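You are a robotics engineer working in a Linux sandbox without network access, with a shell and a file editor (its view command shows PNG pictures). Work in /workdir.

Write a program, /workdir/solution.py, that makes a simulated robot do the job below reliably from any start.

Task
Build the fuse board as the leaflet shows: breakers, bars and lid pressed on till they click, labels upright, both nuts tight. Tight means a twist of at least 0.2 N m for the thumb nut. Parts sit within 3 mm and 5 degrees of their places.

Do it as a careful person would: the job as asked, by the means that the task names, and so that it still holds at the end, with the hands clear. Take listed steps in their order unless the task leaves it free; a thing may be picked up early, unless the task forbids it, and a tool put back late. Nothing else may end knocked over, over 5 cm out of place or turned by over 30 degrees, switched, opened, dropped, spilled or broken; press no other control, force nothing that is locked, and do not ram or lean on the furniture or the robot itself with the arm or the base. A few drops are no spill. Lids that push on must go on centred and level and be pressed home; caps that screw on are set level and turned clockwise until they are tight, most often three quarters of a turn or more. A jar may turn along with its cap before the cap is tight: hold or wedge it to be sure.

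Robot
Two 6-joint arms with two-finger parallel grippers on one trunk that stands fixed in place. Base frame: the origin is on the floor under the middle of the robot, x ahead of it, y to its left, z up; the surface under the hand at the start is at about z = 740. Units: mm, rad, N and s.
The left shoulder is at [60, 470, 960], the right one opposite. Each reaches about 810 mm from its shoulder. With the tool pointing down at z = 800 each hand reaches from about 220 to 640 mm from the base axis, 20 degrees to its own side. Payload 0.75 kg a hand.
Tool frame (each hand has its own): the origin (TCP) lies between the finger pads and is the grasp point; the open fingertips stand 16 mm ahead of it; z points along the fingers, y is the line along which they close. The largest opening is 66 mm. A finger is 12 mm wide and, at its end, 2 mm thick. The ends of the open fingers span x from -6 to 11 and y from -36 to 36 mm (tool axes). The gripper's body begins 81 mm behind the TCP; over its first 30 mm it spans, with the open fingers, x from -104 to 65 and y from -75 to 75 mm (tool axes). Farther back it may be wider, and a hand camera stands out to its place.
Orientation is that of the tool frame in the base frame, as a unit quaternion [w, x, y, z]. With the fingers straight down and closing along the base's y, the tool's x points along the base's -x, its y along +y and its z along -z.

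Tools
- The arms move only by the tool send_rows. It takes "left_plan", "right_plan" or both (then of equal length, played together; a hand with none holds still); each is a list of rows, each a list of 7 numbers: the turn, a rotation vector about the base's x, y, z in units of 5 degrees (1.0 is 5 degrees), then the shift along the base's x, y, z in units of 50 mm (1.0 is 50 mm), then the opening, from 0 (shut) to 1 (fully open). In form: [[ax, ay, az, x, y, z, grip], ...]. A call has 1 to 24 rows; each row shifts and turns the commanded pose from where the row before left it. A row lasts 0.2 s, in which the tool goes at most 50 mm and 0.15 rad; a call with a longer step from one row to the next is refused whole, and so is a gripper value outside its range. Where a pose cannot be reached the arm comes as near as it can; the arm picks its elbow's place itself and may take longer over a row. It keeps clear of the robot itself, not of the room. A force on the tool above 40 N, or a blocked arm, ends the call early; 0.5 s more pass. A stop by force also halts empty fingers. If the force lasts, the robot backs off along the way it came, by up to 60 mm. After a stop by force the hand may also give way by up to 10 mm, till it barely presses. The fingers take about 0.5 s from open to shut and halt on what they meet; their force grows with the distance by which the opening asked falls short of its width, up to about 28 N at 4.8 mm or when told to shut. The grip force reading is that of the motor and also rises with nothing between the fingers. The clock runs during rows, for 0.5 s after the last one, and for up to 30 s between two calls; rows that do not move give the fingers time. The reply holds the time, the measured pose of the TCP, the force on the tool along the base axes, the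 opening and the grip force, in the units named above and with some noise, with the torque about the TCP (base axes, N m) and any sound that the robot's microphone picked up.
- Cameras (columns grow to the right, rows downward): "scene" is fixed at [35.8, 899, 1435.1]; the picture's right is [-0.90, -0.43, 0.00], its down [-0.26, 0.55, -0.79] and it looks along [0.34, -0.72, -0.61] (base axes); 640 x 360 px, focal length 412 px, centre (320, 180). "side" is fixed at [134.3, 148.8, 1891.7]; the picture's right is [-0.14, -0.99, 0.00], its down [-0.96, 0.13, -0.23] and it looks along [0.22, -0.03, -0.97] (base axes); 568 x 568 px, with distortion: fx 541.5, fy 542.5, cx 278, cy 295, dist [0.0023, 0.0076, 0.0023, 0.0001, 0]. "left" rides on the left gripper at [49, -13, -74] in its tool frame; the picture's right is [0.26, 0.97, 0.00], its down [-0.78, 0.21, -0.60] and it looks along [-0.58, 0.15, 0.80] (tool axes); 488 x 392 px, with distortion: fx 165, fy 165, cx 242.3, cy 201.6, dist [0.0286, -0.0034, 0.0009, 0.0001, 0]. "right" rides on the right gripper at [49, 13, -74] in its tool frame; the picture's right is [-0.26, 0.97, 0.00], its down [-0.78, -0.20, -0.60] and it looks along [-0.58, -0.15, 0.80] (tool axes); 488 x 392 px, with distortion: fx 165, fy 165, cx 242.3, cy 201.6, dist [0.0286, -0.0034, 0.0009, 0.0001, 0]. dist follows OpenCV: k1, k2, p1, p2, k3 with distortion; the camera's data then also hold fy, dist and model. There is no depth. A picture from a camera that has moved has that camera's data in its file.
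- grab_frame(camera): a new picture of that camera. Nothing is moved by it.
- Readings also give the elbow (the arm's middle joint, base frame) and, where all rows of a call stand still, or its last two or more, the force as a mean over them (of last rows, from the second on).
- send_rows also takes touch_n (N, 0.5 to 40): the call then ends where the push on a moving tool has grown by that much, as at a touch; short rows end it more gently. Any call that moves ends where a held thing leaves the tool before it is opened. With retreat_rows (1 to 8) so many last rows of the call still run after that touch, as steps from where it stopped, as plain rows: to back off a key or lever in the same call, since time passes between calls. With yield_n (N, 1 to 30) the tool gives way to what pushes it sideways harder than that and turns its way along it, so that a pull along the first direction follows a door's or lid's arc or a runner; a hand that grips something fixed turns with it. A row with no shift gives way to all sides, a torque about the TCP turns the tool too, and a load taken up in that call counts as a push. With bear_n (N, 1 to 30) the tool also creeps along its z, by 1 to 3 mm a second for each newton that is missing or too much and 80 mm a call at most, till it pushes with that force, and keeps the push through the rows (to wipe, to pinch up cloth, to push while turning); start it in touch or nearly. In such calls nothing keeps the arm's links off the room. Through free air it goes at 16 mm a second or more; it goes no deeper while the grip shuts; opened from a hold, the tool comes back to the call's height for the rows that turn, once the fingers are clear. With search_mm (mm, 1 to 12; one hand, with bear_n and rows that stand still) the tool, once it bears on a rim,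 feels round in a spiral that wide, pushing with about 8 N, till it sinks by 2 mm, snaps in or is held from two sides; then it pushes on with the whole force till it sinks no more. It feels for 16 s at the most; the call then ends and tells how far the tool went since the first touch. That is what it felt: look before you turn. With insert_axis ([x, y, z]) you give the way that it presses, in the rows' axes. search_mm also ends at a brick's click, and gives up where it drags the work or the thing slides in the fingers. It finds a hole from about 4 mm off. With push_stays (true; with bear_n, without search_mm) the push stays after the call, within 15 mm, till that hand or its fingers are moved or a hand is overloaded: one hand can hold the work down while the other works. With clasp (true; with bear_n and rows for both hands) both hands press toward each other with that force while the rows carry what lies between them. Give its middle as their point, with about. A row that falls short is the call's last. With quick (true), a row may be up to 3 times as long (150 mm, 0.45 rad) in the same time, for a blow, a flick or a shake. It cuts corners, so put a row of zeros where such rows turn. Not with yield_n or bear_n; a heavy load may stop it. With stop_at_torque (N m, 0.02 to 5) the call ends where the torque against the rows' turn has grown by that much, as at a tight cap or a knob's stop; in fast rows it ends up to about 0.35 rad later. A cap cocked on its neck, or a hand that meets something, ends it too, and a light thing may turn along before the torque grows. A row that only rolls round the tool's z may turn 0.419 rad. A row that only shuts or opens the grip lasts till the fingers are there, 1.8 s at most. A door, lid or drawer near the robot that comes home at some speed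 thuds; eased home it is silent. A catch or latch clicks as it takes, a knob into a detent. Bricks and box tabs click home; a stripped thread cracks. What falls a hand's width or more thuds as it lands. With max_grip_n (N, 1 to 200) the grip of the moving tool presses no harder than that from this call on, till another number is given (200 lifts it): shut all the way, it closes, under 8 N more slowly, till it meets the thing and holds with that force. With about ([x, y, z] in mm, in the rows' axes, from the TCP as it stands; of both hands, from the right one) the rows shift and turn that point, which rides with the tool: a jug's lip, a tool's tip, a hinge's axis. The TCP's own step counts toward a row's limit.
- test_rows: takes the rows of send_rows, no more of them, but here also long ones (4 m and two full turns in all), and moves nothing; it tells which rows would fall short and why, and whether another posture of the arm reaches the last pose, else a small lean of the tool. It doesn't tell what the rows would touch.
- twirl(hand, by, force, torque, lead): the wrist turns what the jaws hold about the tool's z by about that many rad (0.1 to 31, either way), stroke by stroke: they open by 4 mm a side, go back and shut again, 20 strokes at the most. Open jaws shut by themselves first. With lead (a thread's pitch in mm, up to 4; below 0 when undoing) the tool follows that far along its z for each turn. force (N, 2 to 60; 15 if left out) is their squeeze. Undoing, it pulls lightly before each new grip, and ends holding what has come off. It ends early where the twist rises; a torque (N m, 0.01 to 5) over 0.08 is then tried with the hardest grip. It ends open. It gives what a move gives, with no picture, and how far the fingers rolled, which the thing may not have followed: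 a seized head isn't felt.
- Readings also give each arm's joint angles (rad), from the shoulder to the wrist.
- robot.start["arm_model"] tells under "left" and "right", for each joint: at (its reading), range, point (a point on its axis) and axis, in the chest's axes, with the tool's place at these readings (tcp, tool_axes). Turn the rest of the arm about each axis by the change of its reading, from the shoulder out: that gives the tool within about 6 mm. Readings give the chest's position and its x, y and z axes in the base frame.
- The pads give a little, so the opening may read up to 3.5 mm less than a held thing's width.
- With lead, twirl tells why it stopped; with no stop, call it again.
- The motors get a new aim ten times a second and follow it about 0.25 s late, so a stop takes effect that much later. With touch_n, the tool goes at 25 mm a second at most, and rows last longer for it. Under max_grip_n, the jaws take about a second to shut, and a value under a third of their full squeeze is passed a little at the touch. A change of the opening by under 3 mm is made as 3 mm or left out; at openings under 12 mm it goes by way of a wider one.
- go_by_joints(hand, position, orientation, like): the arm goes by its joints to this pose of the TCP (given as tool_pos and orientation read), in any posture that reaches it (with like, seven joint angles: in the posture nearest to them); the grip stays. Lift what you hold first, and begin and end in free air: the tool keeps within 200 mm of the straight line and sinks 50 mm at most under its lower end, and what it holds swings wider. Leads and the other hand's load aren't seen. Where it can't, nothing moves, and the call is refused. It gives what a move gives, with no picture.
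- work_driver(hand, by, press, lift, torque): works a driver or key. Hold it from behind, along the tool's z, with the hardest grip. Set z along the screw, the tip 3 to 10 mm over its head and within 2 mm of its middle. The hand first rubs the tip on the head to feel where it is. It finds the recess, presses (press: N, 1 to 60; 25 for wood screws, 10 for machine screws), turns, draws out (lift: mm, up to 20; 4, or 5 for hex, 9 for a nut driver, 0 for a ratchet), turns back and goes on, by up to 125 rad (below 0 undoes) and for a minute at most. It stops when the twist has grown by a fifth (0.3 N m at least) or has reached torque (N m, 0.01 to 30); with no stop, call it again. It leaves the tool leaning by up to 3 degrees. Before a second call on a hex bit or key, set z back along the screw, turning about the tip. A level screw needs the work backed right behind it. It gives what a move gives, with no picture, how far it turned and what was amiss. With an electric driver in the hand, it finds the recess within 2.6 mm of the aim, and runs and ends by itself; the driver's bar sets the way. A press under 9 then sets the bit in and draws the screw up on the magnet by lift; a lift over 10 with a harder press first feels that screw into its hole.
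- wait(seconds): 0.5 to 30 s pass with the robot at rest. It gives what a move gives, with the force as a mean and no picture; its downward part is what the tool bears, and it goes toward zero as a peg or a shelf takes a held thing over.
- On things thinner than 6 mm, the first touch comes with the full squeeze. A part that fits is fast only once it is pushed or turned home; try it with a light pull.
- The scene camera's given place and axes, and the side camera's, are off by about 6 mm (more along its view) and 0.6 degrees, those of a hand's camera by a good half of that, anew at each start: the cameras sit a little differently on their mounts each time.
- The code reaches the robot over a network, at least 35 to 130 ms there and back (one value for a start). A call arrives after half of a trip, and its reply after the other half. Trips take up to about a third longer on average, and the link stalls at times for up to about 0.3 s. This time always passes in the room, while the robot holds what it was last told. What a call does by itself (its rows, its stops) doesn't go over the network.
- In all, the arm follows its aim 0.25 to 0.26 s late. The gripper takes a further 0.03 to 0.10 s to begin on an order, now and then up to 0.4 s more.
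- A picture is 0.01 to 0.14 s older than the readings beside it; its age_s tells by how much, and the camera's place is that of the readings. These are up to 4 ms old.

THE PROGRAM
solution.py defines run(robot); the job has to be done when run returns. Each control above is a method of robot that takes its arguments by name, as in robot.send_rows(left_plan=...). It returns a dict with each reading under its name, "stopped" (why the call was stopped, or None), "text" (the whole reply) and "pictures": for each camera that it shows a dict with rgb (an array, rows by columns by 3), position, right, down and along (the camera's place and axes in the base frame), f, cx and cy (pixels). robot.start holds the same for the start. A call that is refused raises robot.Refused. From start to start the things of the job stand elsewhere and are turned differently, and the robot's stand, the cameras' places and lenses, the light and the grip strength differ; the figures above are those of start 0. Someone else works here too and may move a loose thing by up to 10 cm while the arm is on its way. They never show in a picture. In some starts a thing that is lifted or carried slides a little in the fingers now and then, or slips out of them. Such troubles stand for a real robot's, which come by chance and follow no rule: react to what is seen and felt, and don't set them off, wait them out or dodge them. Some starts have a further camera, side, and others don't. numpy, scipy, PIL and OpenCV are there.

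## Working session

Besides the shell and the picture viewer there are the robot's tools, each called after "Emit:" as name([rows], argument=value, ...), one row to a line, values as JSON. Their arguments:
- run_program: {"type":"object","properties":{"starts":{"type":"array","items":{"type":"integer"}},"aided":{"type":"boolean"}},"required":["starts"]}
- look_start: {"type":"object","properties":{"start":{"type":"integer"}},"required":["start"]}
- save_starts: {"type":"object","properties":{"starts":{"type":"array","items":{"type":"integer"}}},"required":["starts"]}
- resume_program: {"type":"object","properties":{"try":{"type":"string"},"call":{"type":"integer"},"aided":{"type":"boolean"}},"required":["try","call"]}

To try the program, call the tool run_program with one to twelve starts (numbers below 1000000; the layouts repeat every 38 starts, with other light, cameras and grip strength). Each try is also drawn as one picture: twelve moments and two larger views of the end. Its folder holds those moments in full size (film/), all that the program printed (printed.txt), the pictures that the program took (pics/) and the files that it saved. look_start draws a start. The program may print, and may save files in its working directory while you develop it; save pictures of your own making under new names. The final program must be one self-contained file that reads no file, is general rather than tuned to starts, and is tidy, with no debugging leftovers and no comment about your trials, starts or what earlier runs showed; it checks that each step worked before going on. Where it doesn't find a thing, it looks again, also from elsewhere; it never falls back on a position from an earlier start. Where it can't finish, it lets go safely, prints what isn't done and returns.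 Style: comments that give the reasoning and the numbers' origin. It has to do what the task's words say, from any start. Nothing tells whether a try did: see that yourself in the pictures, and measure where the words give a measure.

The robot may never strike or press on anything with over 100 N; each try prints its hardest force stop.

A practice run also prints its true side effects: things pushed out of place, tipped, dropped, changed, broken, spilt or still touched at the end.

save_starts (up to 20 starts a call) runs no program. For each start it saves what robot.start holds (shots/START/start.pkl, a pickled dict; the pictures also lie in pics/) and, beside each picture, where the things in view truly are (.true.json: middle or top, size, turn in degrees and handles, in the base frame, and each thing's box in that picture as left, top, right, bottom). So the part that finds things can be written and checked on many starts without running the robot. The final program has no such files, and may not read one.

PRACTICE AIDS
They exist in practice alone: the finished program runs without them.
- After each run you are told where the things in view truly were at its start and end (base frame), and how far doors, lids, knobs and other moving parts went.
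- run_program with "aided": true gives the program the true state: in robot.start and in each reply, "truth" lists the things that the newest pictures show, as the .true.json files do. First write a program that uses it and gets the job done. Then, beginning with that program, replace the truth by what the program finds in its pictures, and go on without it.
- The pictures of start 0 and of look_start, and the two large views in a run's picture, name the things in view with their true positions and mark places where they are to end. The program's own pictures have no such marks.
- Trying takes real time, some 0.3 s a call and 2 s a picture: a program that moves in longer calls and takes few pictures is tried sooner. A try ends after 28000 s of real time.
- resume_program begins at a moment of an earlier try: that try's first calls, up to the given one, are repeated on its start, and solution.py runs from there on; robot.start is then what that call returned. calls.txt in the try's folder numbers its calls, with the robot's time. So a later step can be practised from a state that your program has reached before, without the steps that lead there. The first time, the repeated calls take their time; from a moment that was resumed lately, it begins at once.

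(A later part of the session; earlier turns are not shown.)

Emit:
run_program(starts=[232,233,234,235,236,237,238,239])

```text
start 232: the program ran to its end; ended at 2305 s after 1120 calls; force stops 12, the hardest at 50 N; side effects: none; picture: runs/024_start232/film.png
truly, at the start (base frame, mm): cable grommet middle [350.0, 235.0, 759.0], turned -142.0 degrees; cable grommet middle [364.0, 97.0, 759.0], turned 59.0 degrees; cable grommet middle [332.0, -75.0, 746.0], turned -102.0 degrees; spacer sleeve middle [382.0, 2.0, 768.0], turned -127.0 degrees; spacer sleeve middle [709.0, -152.0, 748.0], turned -92.0 degrees; front cover middle [581.0, 449.0, 773.0], turned -90.0 degrees; neutral bar middle [390.0, 332.0, 755.0], turned -180.0 degrees; earth bar middle [389.0, -140.0, 755.0], turned -152.0 degrees; main switch middle [628.0, -205.0, 786.0], turned -90.0 degrees; trip switch middle [518.0, -65.0, 786.0], turned -90.0 degrees; orange breaker middle [628.0, -115.0, 786.0], turned -90.0 degrees; blue breaker middle [518.0, -215.0, 786.0], turned -90.0 degrees; blue breaker middle [628.0, -55.0, 786.0], turned -90.0 degrees; green breaker middle [518.0, -170.0, 786.0], turned -90.0 degrees; green breaker middle [518.0, -125.0, 786.0], turned -90.0 degrees; blanking module middle [548.0, -265.0, 755.0], turned -90.0 degrees
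truly, at the end (base frame, mm): cable grommet middle [288.0, 181.0, 756.0], turned 57.0 degrees; cable grommet middle [326.0, 240.0, 756.0], turned -123.0 degrees; cable grommet middle [250.0, 122.0, 756.0], turned -123.0 degrees; spacer sleeve middle [427.0, 237.0, 780.0], turned -173.0 degrees; spacer sleeve middle [293.0, 32.0, 780.0], turned -174.0 degrees; front cover middle [359.0, 134.0, 793.0], turned 57.0 degrees; neutral bar middle [439.0, 139.0, 761.0], turned 57.0 degrees; earth bar middle [387.0, 59.0, 761.0], turned 57.0 degrees; main switch middle [399.0, 194.0, 782.0], turned -123.0 degrees; trip switch middle [379.0, 163.0, 782.0], turned -123.0 degrees; orange breaker middle [364.0, 141.0, 783.0], turned -123.0 degrees; blue breaker middle [355.0, 126.0, 782.0], turned -123.0 degrees; blue breaker middle [345.0, 112.0, 782.0], turned -123.0 degrees; green breaker middle [326.0, 82.0, 783.0], turned -123.0 degrees; green breaker middle [335.0, 97.0, 783.0], turned -123.0 degrees; blanking module middle [316.0, 68.0, 778.0], turned 57.0 degrees
The grommet is seen in its seat.
The grommet is seen in its seat.
The grommet is seen in its seat.
The neutral has clicked in.
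The earth has clicked in.
The main has clicked in.
The trip has clicked in.
The orange has clicked in.
The blue has clicked in.
The blue has clicked in.
The green has clicked in.
The green has clicked in.
blank: the blank has turned in the fingers
The blank has clicked in.
The comb has clicked in.
The sleeve is seen in its seat.
The sleeve is seen in its seat.
The cover is seen in its seat.
nut: the left arm fell short: out of reach
The nut is down after 6.3 turns, twisted by 0.35 N m.
nut: the fingers missed the nut
nut: the nut is not where it was
nut: the left arm fell short: stopped in row 4 (left hand): the force on the tool passed its limit at 40 N (the readings are from after the stop); the commanded pose is now the measured one
nut: the left arm fell short: stopped in row 4 (left hand): the force on the tool passed its limit at 40 N (the readings are from after the stop); the commanded pose is now the measured one
nut: the nut is not where it was
nut: the nut is not where it was
nut: the nut is not where it was
nut: the left arm fell short: stopped in row 7 (left hand): the held thing left the tool; the commanded pose is now the measured one
nut: the left arm can not reach there
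nut: the nut does not go into its seat
nut: the left arm fell short: stopped in row 5 (left hand): the held thing left the tool; the commanded pose is now the measured one
nut: the nut is not where it was
nut: the nut is not where it was
mat: the fingers missed their hold
mat: the fingers missed their hold
mat: the fingers missed their hold
mat: the fingers missed their hold
mat: the fingers missed their hold
mat: the fingers missed their hold
mat: the fingers missed their hold
mat: the fingers missed their hold
mat: the fingers missed their hold
mat: the fingers missed their hold
mat: the fingers missed their hold
mat: the fingers missed their hold
mat: the fingers missed their hold
mat: the fingers missed their hold
mat: the fingers missed their hold
mat: the fingers missed their hold
Not done: nut, lid

start 233: the program ran to its end; ended at 1286 s after 749 calls; force stops 0; side effects: none; picture: runs/024_start233/film.png
truly, at the start (base frame, mm): cable grommet middle [317.0, 239.0, 759.0], turned -11.0 degrees; cable grommet middle [314.0, 296.0, 759.0], turned 82.0 degrees; cable grommet middle [408.0, -34.0, 759.0], turned -52.0 degrees; spacer sleeve middle [305.0, -327.0, 748.0], turned 2.0 degrees; spacer sleeve middle [329.0, -62.0, 768.0], turned -116.0 degrees; front cover middle [502.0, 442.0, 773.0], turned 87.0 degrees; neutral bar middle [320.0, -138.0, 755.0], turned -39.0 degrees; earth bar middle [291.0, -21.0, 753.0], turned -11.0 degrees; main switch middle [602.0, -278.0, 766.0], turned 5.0 degrees; trip switch middle [468.0, -115.0, 786.0], turned -90.0 degrees; orange breaker middle [578.0, -165.0, 786.0], turned -90.0 degrees; blue breaker middle [468.0, -265.0, 786.0], turned -90.0 degrees; blue breaker middle [578.0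, -105.0, 786.0], turned -90.0 degrees; green breaker middle [468.0, -220.0, 786.0], turned -90.0 degrees; green breaker middle [468.0, -175.0, 786.0], turned -90.0 degrees; blanking module middle [366.0, -318.0, 755.0], turned -90.0 degrees
truly, at the end (base frame, mm): cable grommet middle [442.0, 169.0, 764.0], turned -89.0 degrees; cable grommet middle [443.0, 99.0, 764.0], turned -90.0 degrees; cable grommet middle [442.0, 29.0, 764.0], turned -90.0 degrees; spacer sleeve middle [528.0, -23.0, 788.0], turned -29.0 degrees; spacer sleeve middle [528.0, 221.0, 788.0], turned -151.0 degrees; front cover middle [528.0, 100.0, 801.0], turned -90.0 degrees; neutral bar middle [592.0, 147.0, 769.0], turned 90.0 degrees; earth bar middle [592.0, 51.0, 769.0], turned 90.0 degrees; main switch middle [528.0, 171.0, 791.0], turned -90.0 degrees; trip switch middle [527.0, 134.0, 791.0], turned -90.0 degrees; orange breaker middle [528.0, 108.0, 791.0], turned -90.0 degrees; blue breaker middle [528.0, 90.0, 790.0], turned -90.0 degrees; blue breaker middle [528.0, 72.0, 791.0], turned -90.0 degrees; green breaker middle [528.0, 36.0, 791.0], turned -90.0 degrees; green breaker middle [528.0, 54.0, 791.0], turned -90.0 degrees; blanking module middle [528.0, 18.0, 786.0], turned -91.0 degrees
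The grommet is seen in its seat.
The grommet is seen in its seat.
The grommet is seen in its seat.
The neutral has clicked in.
The earth has clicked in.
main: the fingers missed their hold
The main has clicked in.
The trip has clicked in.
The orange has clicked in.
blue: the left arm fell short: stopped in row 5 (left hand): the held thing left the tool; the commanded pose is now the measured one
The blue has clicked in.
The blue has clicked in.
The green has clicked in.
The green has clicked in.
The blank has clicked in.
The comb has clicked in.
The sleeve is seen in its seat.
The sleeve is seen in its seat.
The cover is seen in its seat.
The nut is down after 6.3 turns, twisted by 0.36 N m.
The nut is down after 6.2 turns, twisted by 0.35 N m.
The lid has clicked in.
The fuse board is built.

start 234: the program ran to its end; ended at 1146 s after 689 calls; force stops 0; side effects: none; picture: runs/024_start234/film.png
truly, at the start (base frame, mm): cable grommet middle [324.0, 79.0, 759.0], turned 81.0 degrees; cable grommet middle [348.0, 188.0, 759.0], turned -103.0 degrees; cable grommet middle [387.0, -154.0, 759.0], turned 153.0 degrees; spacer sleeve middle [339.0, -179.0, 768.0], turned 0.0 degrees; spacer sleeve middle [379.0, -417.0, 760.0], turned 64.0 degrees; front cover middle [530.0, 315.0, 773.0], turned -90.0 degrees; neutral bar middle [288.0, -216.0, 751.0], turned -82.0 degrees; earth bar middle [300.0, -300.0, 755.0], turned 159.0 degrees; main switch middle [567.0, -374.0, 766.0], turned 8.0 degrees; trip switch middle [471.0, -210.0, 766.0], turned -144.0 degrees; orange breaker middle [578.0, -265.0, 786.0], turned -90.0 degrees; blue breaker middle [468.0, -365.0, 786.0], turned -90.0 degrees; blue breaker middle [578.0, -205.0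, 786.0], turned -90.0 degrees; green breaker middle [468.0, -320.0, 786.0], turned -90.0 degrees; green breaker middle [468.0, -275.0, 786.0], turned -90.0 degrees; blanking module middle [318.0, -371.0, 757.0], turned 137.0 degrees
truly, at the end (base frame, mm): cable grommet middle [443.0, 71.0, 764.0], turned 90.0 degrees; cable grommet middle [443.0, -69.0, 764.0], turned 90.0 degrees; cable grommet middle [443.0, 1.0, 764.0], turned 90.0 degrees; spacer sleeve middle [530.0, 123.0, 788.0], turned -25.0 degrees; spacer sleeve middle [528.0, -121.0, 788.0], turned -122.0 degrees; front cover middle [528.0, 2.0, 801.0], turned -90.0 degrees; neutral bar middle [593.0, 49.0, 769.0], turned 90.0 degrees; earth bar middle [593.0, -47.0, 769.0], turned 90.0 degrees; main switch middle [529.0, 74.0, 791.0], turned -90.0 degrees; trip switch middle [529.0, 37.0, 790.0], turned -91.0 degrees; orange breaker middle [529.0, 10.0, 791.0], turned -91.0 degrees; blue breaker middle [529.0, -9.0, 791.0], turned -91.0 degrees; blue breaker middle [529.0, -26.0, 791.0], turned -91.0 degrees; green breaker middle [529.0, -44.0, 791.0], turned -90.0 degrees; green breaker middle [529.0, -62.0, 791.0], turned -91.0 degrees; blanking module middle [529.0, -80.0, 786.0], turned -91.0 degrees
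The grommet is seen in its seat.
The grommet is seen in its seat.
The grommet is seen in its seat.
neutral: the neutral does not go into its seat
The neutral has clicked in.
The earth has clicked in.
The main has clicked in.
The trip has clicked in.
The orange has clicked in.
The blue has clicked in.
The blue has clicked in.
The green has clicked in.
The green has clicked in.
The blank has clicked in.
The comb has clicked in.
The sleeve is seen in its seat.
The sleeve is seen in its seat.
The cover is seen in its seat.
The nut is down after 6.3 turns, twisted by 0.33 N m.
The nut is down after 6.4 turns, twisted by 0.33 N m.
The lid has clicked in.
The fuse board is built.

start 235: the program ran to its end; ended at 1429 s after 819 calls; force stops 0; side effects: none; picture: runs/024_start235/film.png
truly, at the start (base frame, mm): cable grommet middle [361.0, 262.0, 759.0], turned -26.0 degrees; cable grommet middle [391.0, 316.0, 759.0], turned 59.0 degrees; cable grommet middle [285.0, 214.0, 751.0], turned -98.0 degrees; spacer sleeve middle [358.0, -297.0, 768.0], turned 126.0 degrees; spacer sleeve middle [539.0, -316.0, 760.0], turned 55.0 degrees; front cover middle [527.0, 494.0, 773.0], turned 85.0 degrees; neutral bar middle [308.0, 83.0, 755.0], turned -45.0 degrees; earth bar middle [285.0, -80.0, 750.0], turned -90.0 degrees; main switch middle [650.0, -302.0, 764.0], turned 0.0 degrees; trip switch middle [447.0, -88.0, 766.0], turned 121.0 degrees; orange breaker middle [578.0, -165.0, 786.0], turned -90.0 degrees; blue breaker middle [468.0, -265.0, 786.0], turned -90.0 degrees; blue breaker middle [578.0, -105.0, 786.0], turned -90.0 degrees; green breaker middle [468.0, -220.0, 786.0], turned -90.0 degrees; green breaker middle [468.0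, -175.0, 786.0], turned -90.0 degrees; blanking module middle [467.0, -317.0, 755.0], turned -90.0 degrees
truly, at the end (base frame, mm): cable grommet middle [443.0, 171.0, 764.0], turned -90.0 degrees; cable grommet middle [443.0, 101.0, 764.0], turned -90.0 degrees; cable grommet middle [444.0, 31.0, 764.0], turned 90.0 degrees; spacer sleeve middle [528.0, -21.0, 788.0], turned 3.0 degrees; spacer sleeve middle [529.0, 223.0, 788.0], turned -16.0 degrees; front cover middle [528.0, 100.0, 801.0], turned -90.0 degrees; earth bar middle [593.0, 53.0, 769.0], turned 90.0 degrees; main switch middle [529.0, 174.0, 791.0], turned -90.0 degrees; trip switch middle [529.0, 138.0, 790.0], turned -90.0 degrees; orange breaker middle [529.0, 110.0, 790.0], turned -90.0 degrees; blue breaker middle [529.0, 91.0, 791.0], turned -90.0 degrees; blue breaker middle [529.0, 73.0, 791.0], turned -90.0 degrees; green breaker middle [529.0, 56.0, 790.0], turned -90.0 degrees; green breaker middle [529.0, 38.0, 790.0], turned -91.0 degrees; blanking module middle [529.0, 20.0, 786.0], turned -92.0 degrees; comb busbar middle [487.0, 101.0, 790.0], turned -90.0 degrees
The grommet is seen in its seat.
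The grommet is seen in its seat.
The grommet is seen in its seat.
The neutral has clicked in.
earth: the earth does not go into its seat
The earth has clicked in.
The main has clicked in.
The trip has clicked in.
The orange has clicked in.
The blue has clicked in.
The blue has clicked in.
The green has clicked in.
The green has clicked in.
The blank has clicked in.
The comb has clicked in.
The sleeve is seen in its seat.
The sleeve is seen in its seat.
The cover is seen in its seat.
The nut is down after 6.3 turns, twisted by 0.41 N m.
The nut is down after 6.3 turns, twisted by 0.40 N m.
The lid has clicked in.
The fuse board is built.

start 236: the program ran to its end; ended at 1623 s after 932 calls; force stops 5, the hardest at 40 N; side effects: none; picture: runs/024_start236/film.png
truly, at the start (base frame, mm): cable grommet middle [358.0, 326.0, 759.0], turned 102.0 degrees; cable grommet middle [325.0, 101.0, 746.0], turned 55.0 degrees; cable grommet middle [358.0, 246.0, 759.0], turned 118.0 degrees; spacer sleeve middle [594.0, -404.0, 768.0], turned -159.0 degrees; spacer sleeve middle [437.0, -81.0, 768.0], turned -41.0 degrees; front cover middle [580.0, 315.0, 773.0], turned -90.0 degrees; neutral bar middle [384.0, -5.0, 755.0], turned 68.0 degrees; earth bar middle [541.0, -419.0, 752.0], turned 35.0 degrees; main switch middle [707.0, -335.0, 763.0], turned 0.0 degrees; trip switch middle [510.0, -204.0, 766.0], turned -175.0 degrees; orange breaker middle [628.0, -265.0, 786.0], turned -90.0 degrees; blue breaker middle [518.0, -365.0, 786.0], turned -90.0 degrees; blue breaker middle [628.0, -205.0, 786.0], turned -90.0 degrees; green breaker middle [518.0, -320.0, 786.0], turned -90.0 degrees; green breaker middle [518.0, -275.0, 786.0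], turned -90.0 degrees; blanking module middle [408.0, -165.0, 757.0], turned 100.0 degrees
truly, at the end (base frame, mm): cable grommet middle [504.0, 3.0, 764.0], turned -88.0 degrees; cable grommet middle [506.0, -67.0, 764.0], turned 92.0 degrees; cable grommet middle [503.0, 73.0, 764.0], turned -88.0 degrees; spacer sleeve middle [594.0, -116.0, 788.0], turned 167.0 degrees; spacer sleeve middle [586.0, 127.0, 788.0], turned -135.0 degrees; front cover middle [590.0, 6.0, 801.0], turned -88.0 degrees; neutral bar middle [653.0, 55.0, 769.0], turned -88.0 degrees; earth bar middle [656.0, -41.0, 769.0], turned 92.0 degrees; main switch middle [588.0, 76.0, 790.0], turned -88.0 degrees; trip switch middle [589.0, 40.0, 790.0], turned -89.0 degrees; orange breaker middle [590.0, 13.0, 791.0], turned -88.0 degrees; blue breaker middle [591.0, -5.0, 790.0], turned -89.0 degrees; blue breaker middle [591.0, -23.0, 791.0], turned -88.0 degrees; green breaker middle [591.0, -40.0, 791.0], turned -88.0 degrees; green breaker middle [592.0, -58.0, 791.0], turned -89.0 degrees; blanking module middle [593.0, -76.0, 786.0], turned -89.0 degrees
The grommet is seen in its seat.
The grommet is seen in its seat.
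grommet: the grommet is upside down
The grommet is seen in its seat.
The neutral has clicked in.
earth: the earth has turned in the fingers
The earth has clicked in.
The main has clicked in.
The trip has clicked in.
The orange has clicked in.
The blue has clicked in.
The blue has clicked in.
green: the green is not where it was
The green has clicked in.
The green has clicked in.
The blank has clicked in.
The comb has clicked in.
The sleeve is seen in its seat.
The sleeve is seen in its seat.
The cover is seen in its seat.
The nut is down after 6.3 turns, twisted by 0.28 N m.
The nut is down after 6.3 turns, twisted by 0.33 N m.
The lid has clicked in.
mat: the right arm can not reach there
The fuse board is built.

start 237: the program ran to its end; ended at 1530 s after 835 calls; force stops 3, the hardest at 40 N; side effects: none; picture: runs/024_start237/film.png
truly, at the start (base frame, mm): cable grommet middle [321.0, 298.0, 759.0], turned -4.0 degrees; cable grommet middle [321.0, 193.0, 759.0], turned -58.0 degrees; cable grommet middle [333.0, 111.0, 759.0], turned -90.0 degrees; spacer sleeve middle [302.0, 47.0, 768.0], turned 127.0 degrees; spacer sleeve middle [266.0, -198.0, 748.0], turned 85.0 degrees; front cover middle [530.0, 415.0, 773.0], turned -90.0 degrees; neutral bar middle [393.0, -37.0, 755.0], turned -124.0 degrees; earth bar middle [312.0, -29.0, 755.0], turned -6.0 degrees; main switch middle [638.0, -295.0, 766.0], turned -26.0 degrees; trip switch middle [468.0, -115.0, 786.0], turned -90.0 degrees; orange breaker middle [578.0, -165.0, 786.0], turned -90.0 degrees; blue breaker middle [468.0, -265.0, 786.0], turned -90.0 degrees; blue breaker middle [578.0, -105.0, 786.0], turned -90.0 degrees; green breaker middle [468.0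, -220.0, 786.0], turned -90.0 degrees; green breaker middle [468.0, -175.0, 786.0], turned -90.0 degrees; blanking module middle [362.0, -287.0, 757.0], turned -69.0 degrees
truly, at the end (base frame, mm): cable grommet middle [448.0, 31.0, 764.0], turned 90.0 degrees; cable grommet middle [448.0, 101.0, 764.0], turned 90.0 degrees; cable grommet middle [446.0, 171.0, 764.0], turned -90.0 degrees; spacer sleeve middle [531.0, 224.0, 788.0], turned -164.0 degrees; spacer sleeve middle [534.0, -20.0, 788.0], turned 21.0 degrees; front cover middle [533.0, 103.0, 801.0], turned 91.0 degrees; neutral bar middle [597.0, 150.0, 769.0], turned 90.0 degrees; earth bar middle [597.0, 54.0, 769.0], turned 90.0 degrees; main switch middle [532.0, 174.0, 790.0], turned -89.0 degrees; trip switch middle [533.0, 137.0, 790.0], turned -89.0 degrees; orange breaker middle [533.0, 111.0, 790.0], turned -89.0 degrees; blue breaker middle [533.0, 93.0, 791.0], turned -89.0 degrees; blue breaker middle [533.0, 76.0, 790.0], turned -89.0 degrees; green breaker middle [534.0, 39.0, 791.0], turned -90.0 degrees; green breaker middle [533.0, 58.0, 791.0], turned -88.0 degrees; blanking module middle [533.0, 21.0, 786.0], turned -90.0 degrees
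The grommet is seen in its seat.
The grommet is seen in its seat.
The grommet is seen in its seat.
The neutral has clicked in.
The earth has clicked in.
The main has clicked in.
trip: the trip does not go into its seat
The trip has clicked in.
The orange has clicked in.
blue: the right arm fell short: stopped in row 6 (right hand): the held thing left the tool; the commanded pose is now the measured one
The blue has clicked in.
The blue has clicked in.
The green has clicked in.
The green has clicked in.
The blank has clicked in.
The comb has clicked in.
The sleeve is seen in its seat.
The sleeve is seen in its seat.
The cover is seen in its seat.
The nut is down after 6.3 turns, twisted by 0.32 N m.
nut: the nut is not where it was
nut: the nut is not where it was
nut: the right arm fell short: stopped in row 5 (right hand): the held thing left the tool; the commanded pose is now the measured one
nut: the nut is not where it was
nut: the nut is not where it was
nut: the nut is not where it was
nut: the right arm fell short: stopped in row 5 (right hand): the held thing left the tool; the commanded pose is now the measured one
nut: the nut is not where it was
nut: the right arm fell short: stopped in row 7 (right hand): the held thing left the tool; the commanded pose is now the measured one
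The nut is down after 6.7 turns, twisted by 0.22 N m.
The lid has clicked in.
The fuse board is built.

start 238: the program ran to its end; ended at 1309 s after 733 calls; force stops 1, the hardest at 40 N; side effects: none; picture: runs/024_start238/film.png
truly, at the start (base frame, mm): cable grommet middle [321.0, 111.0, 759.0], turned -27.0 degrees; cable grommet middle [288.0, 367.0, 756.0], turned 5.0 degrees; cable grommet middle [383.0, 44.0, 759.0], turned -94.0 degrees; spacer sleeve middle [470.0, -264.0, 760.0], turned 55.0 degrees; spacer sleeve middle [406.0, -184.0, 768.0], turned -91.0 degrees; front cover middle [588.0, 529.0, 773.0], turned -170.0 degrees; neutral bar middle [310.0, 166.0, 755.0], turned 88.0 degrees; earth bar middle [374.0, -50.0, 755.0], turned 127.0 degrees; main switch middle [632.0, -259.0, 765.0], turned -90.0 degrees; trip switch middle [472.0, -43.0, 766.0], turned -83.0 degrees; orange breaker middle [578.0, -115.0, 786.0], turned -90.0 degrees; blue breaker middle [468.0, -215.0, 786.0], turned -90.0 degrees; blue breaker middle [578.0, -55.0, 786.0], turned -90.0 degrees; green breaker middle [468.0, -170.0, 786.0], turned -90.0 degrees; green breaker middle [468.0, -125.0, 786.0], turned -90.0 degrees; blanking module middle [318.0, -265.0, 755.0], turned -90.0 degrees
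truly, at the end (base frame, mm): cable grommet middle [444.0, 148.0, 764.0], turned -90.0 degrees; cable grommet middle [445.0, 78.0, 764.0], turned 90.0 degrees; cable grommet middle [444.0, 218.0, 764.0], turned 90.0 degrees; spacer sleeve middle [530.0, 27.0, 788.0], turned -173.0 degrees; spacer sleeve middle [530.0, 270.0, 788.0], turned -82.0 degrees; front cover middle [529.0, 148.0, 801.0], turned -90.0 degrees; neutral bar middle [594.0, 196.0, 769.0], turned -90.0 degrees; earth bar middle [594.0, 100.0, 769.0], turned 90.0 degrees; main switch middle [530.0, 221.0, 790.0], turned -90.0 degrees; trip switch middle [530.0, 183.0, 791.0], turned -90.0 degrees; orange breaker middle [530.0, 156.0, 790.0], turned -90.0 degrees; blue breaker middle [530.0, 139.0, 790.0], turned -90.0 degrees; blue breaker middle [530.0, 122.0, 791.0], turned -90.0 degrees; green breaker middle [529.0, 104.0, 791.0], turned -90.0 degrees; green breaker middle [530.0, 86.0, 790.0], turned -90.0 degrees; blanking module middle [530.0, 68.0, 786.0], turned -90.0 degrees
The grommet is seen in its seat.
The grommet is seen in its seat.
The grommet is seen in its seat.
The neutral has clicked in.
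The earth has clicked in.
The main has clicked in.
The trip has clicked in.
The orange has clicked in.
The blue has clicked in.
The blue has clicked in.
The green has clicked in.
The green has clicked in.
blank: the blank has turned in the fingers
The blank has clicked in.
The comb has clicked in.
The sleeve is seen in its seat.
The sleeve is seen in its seat.
The cover is seen in its seat.
The nut is down after 6.3 turns, twisted by 0.33 N m.
The nut is down after 6.3 turns, twisted by 0.29 N m.
The lid has clicked in.
The fuse board is built.

start 239: the program ran to its end; ended at 1931 s after 1148 calls; force stops 2, the hardest at 40 N; side effects: none; picture: runs/024_start239/film.png
truly, at the start (base frame, mm): cable grommet middle [291.0, 291.0, 757.0], turned -173.0 degrees; cable grommet middle [377.0, -150.0, 759.0], turned 16.0 degrees; cable grommet middle [332.0, 133.0, 759.0], turned 180.0 degrees; spacer sleeve middle [404.0, -197.0, 768.0], turned 171.0 degrees; spacer sleeve middle [303.0, -312.0, 768.0], turned -61.0 degrees; front cover middle [530.0, 315.0, 773.0], turned -90.0 degrees; neutral bar middle [286.0, -161.0, 753.0], turned -169.0 degrees; earth bar middle [301.0, 26.0, 755.0], turned 81.0 degrees; main switch middle [561.0, -406.0, 766.0], turned -109.0 degrees; trip switch middle [468.0, -215.0, 786.0], turned -90.0 degrees; orange breaker middle [578.0, -265.0, 786.0], turned -90.0 degrees; blue breaker middle [468.0, -365.0, 786.0], turned -90.0 degrees; blue breaker middle [578.0, -205.0, 786.0], turned -90.0 degrees; green breaker middle [468.0, -320.0, 786.0], turned -90.0 degrees; green breaker middle [468.0, -275.0, 786.0], turned -90.0 degrees; blanking module middle [345.0, -394.0, 757.0], turned -179.0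 degrees
truly, at the end (base frame, mm): cable grommet middle [438.0, -72.0, 764.0], turned -90.0 degrees; cable grommet middle [438.0, -2.0, 764.0], turned -91.0 degrees; cable grommet middle [439.0, 68.0, 764.0], turned 90.0 degrees; spacer sleeve middle [525.0, 119.0, 788.0], turned -51.0 degrees; spacer sleeve middle [523.0, -125.0, 788.0], turned 89.0 degrees; front cover middle [524.0, -2.0, 801.0], turned -90.0 degrees; neutral bar middle [588.0, 45.0, 769.0], turned 90.0 degrees; earth bar middle [588.0, -51.0, 769.0], turned 90.0 degrees; main switch middle [525.0, 70.0, 790.0], turned -90.0 degrees; trip switch middle [524.0, 33.0, 791.0], turned -90.0 degrees; orange breaker middle [524.0, 6.0, 790.0], turned -90.0 degrees; blue breaker middle [524.0, -13.0, 791.0], turned -91.0 degrees; blue breaker middle [524.0, -31.0, 790.0], turned -90.0 degrees; green breaker middle [524.0, -49.0, 791.0], turned -91.0 degrees; green breaker middle [524.0, -66.0, 791.0], turned -91.0 degrees; blanking module middle [524.0, -84.0, 786.0], turned -91.0 degrees
The grommet is seen in its seat.
The grommet is seen in its seat.
The grommet is seen in its seat.
The neutral has clicked in.
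earth: the earth has turned in the fingers
The earth has clicked in.
The main has clicked in.
The trip has clicked in.
The orange has clicked in.
The blue has clicked in.
The blue has clicked in.
The green is seen in its seat.
green: the green is not to be seen at its seat
The green has clicked in.
The blank is seen in its seat.
comb: the fingers missed their hold
The comb has clicked in.
rail: the fingers missed their hold
The sleeve is seen in its seat.
The sleeve is seen in its seat.
The cover is seen in its seat.
The nut is down after 6.3 turns, twisted by 0.31 N m.
nut: the nut is not where it was
nut: the fingers have lost the nut
nut: the fingers have lost the nut
The nut is down after 6.3 turns, twisted by 0.25 N m.
The lid has clicked in.
Not done: a part has popped out of its catch
```

```bash
cd /workdir; cat > dev/sheet2.py <<'E'
import sys,glob,cv2,numpy as np,os
run,a,b,out=sys.argv[1],int(sys.argv[2]),int(sys.argv[3]),sys.argv[4]
fs=sorted(glob.glob(f'/workdir/runs/{run}/pics/*.png'),key=lambda f:int(os.path.basename(f).split('_')[0]))
fs=[f for f in fs if a<=int(os.path.basename(f).split('_')[0])<=b][:42];ims=[]
for f in fs:
    im=cv2.imread(f)[60:320,100:385].copy();cv2.putText(im,os.path.basename(f)[:-4],(5,18),0,0.55,(0,255,255),2); ims.append(im)
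while len(ims)%7: ims.append(0*ims[0])
cv2.imwrite(out,np.vstack([np.hstack(ims[i:i+7]) for i in range(0,len(ims),7)]))
E
./py dev/sheet2.py 024_start232 690 1050 v/a.png; ./py dev/sheet2.py 024_start239 480 850 v/b.png
```

```text
(no output)
```

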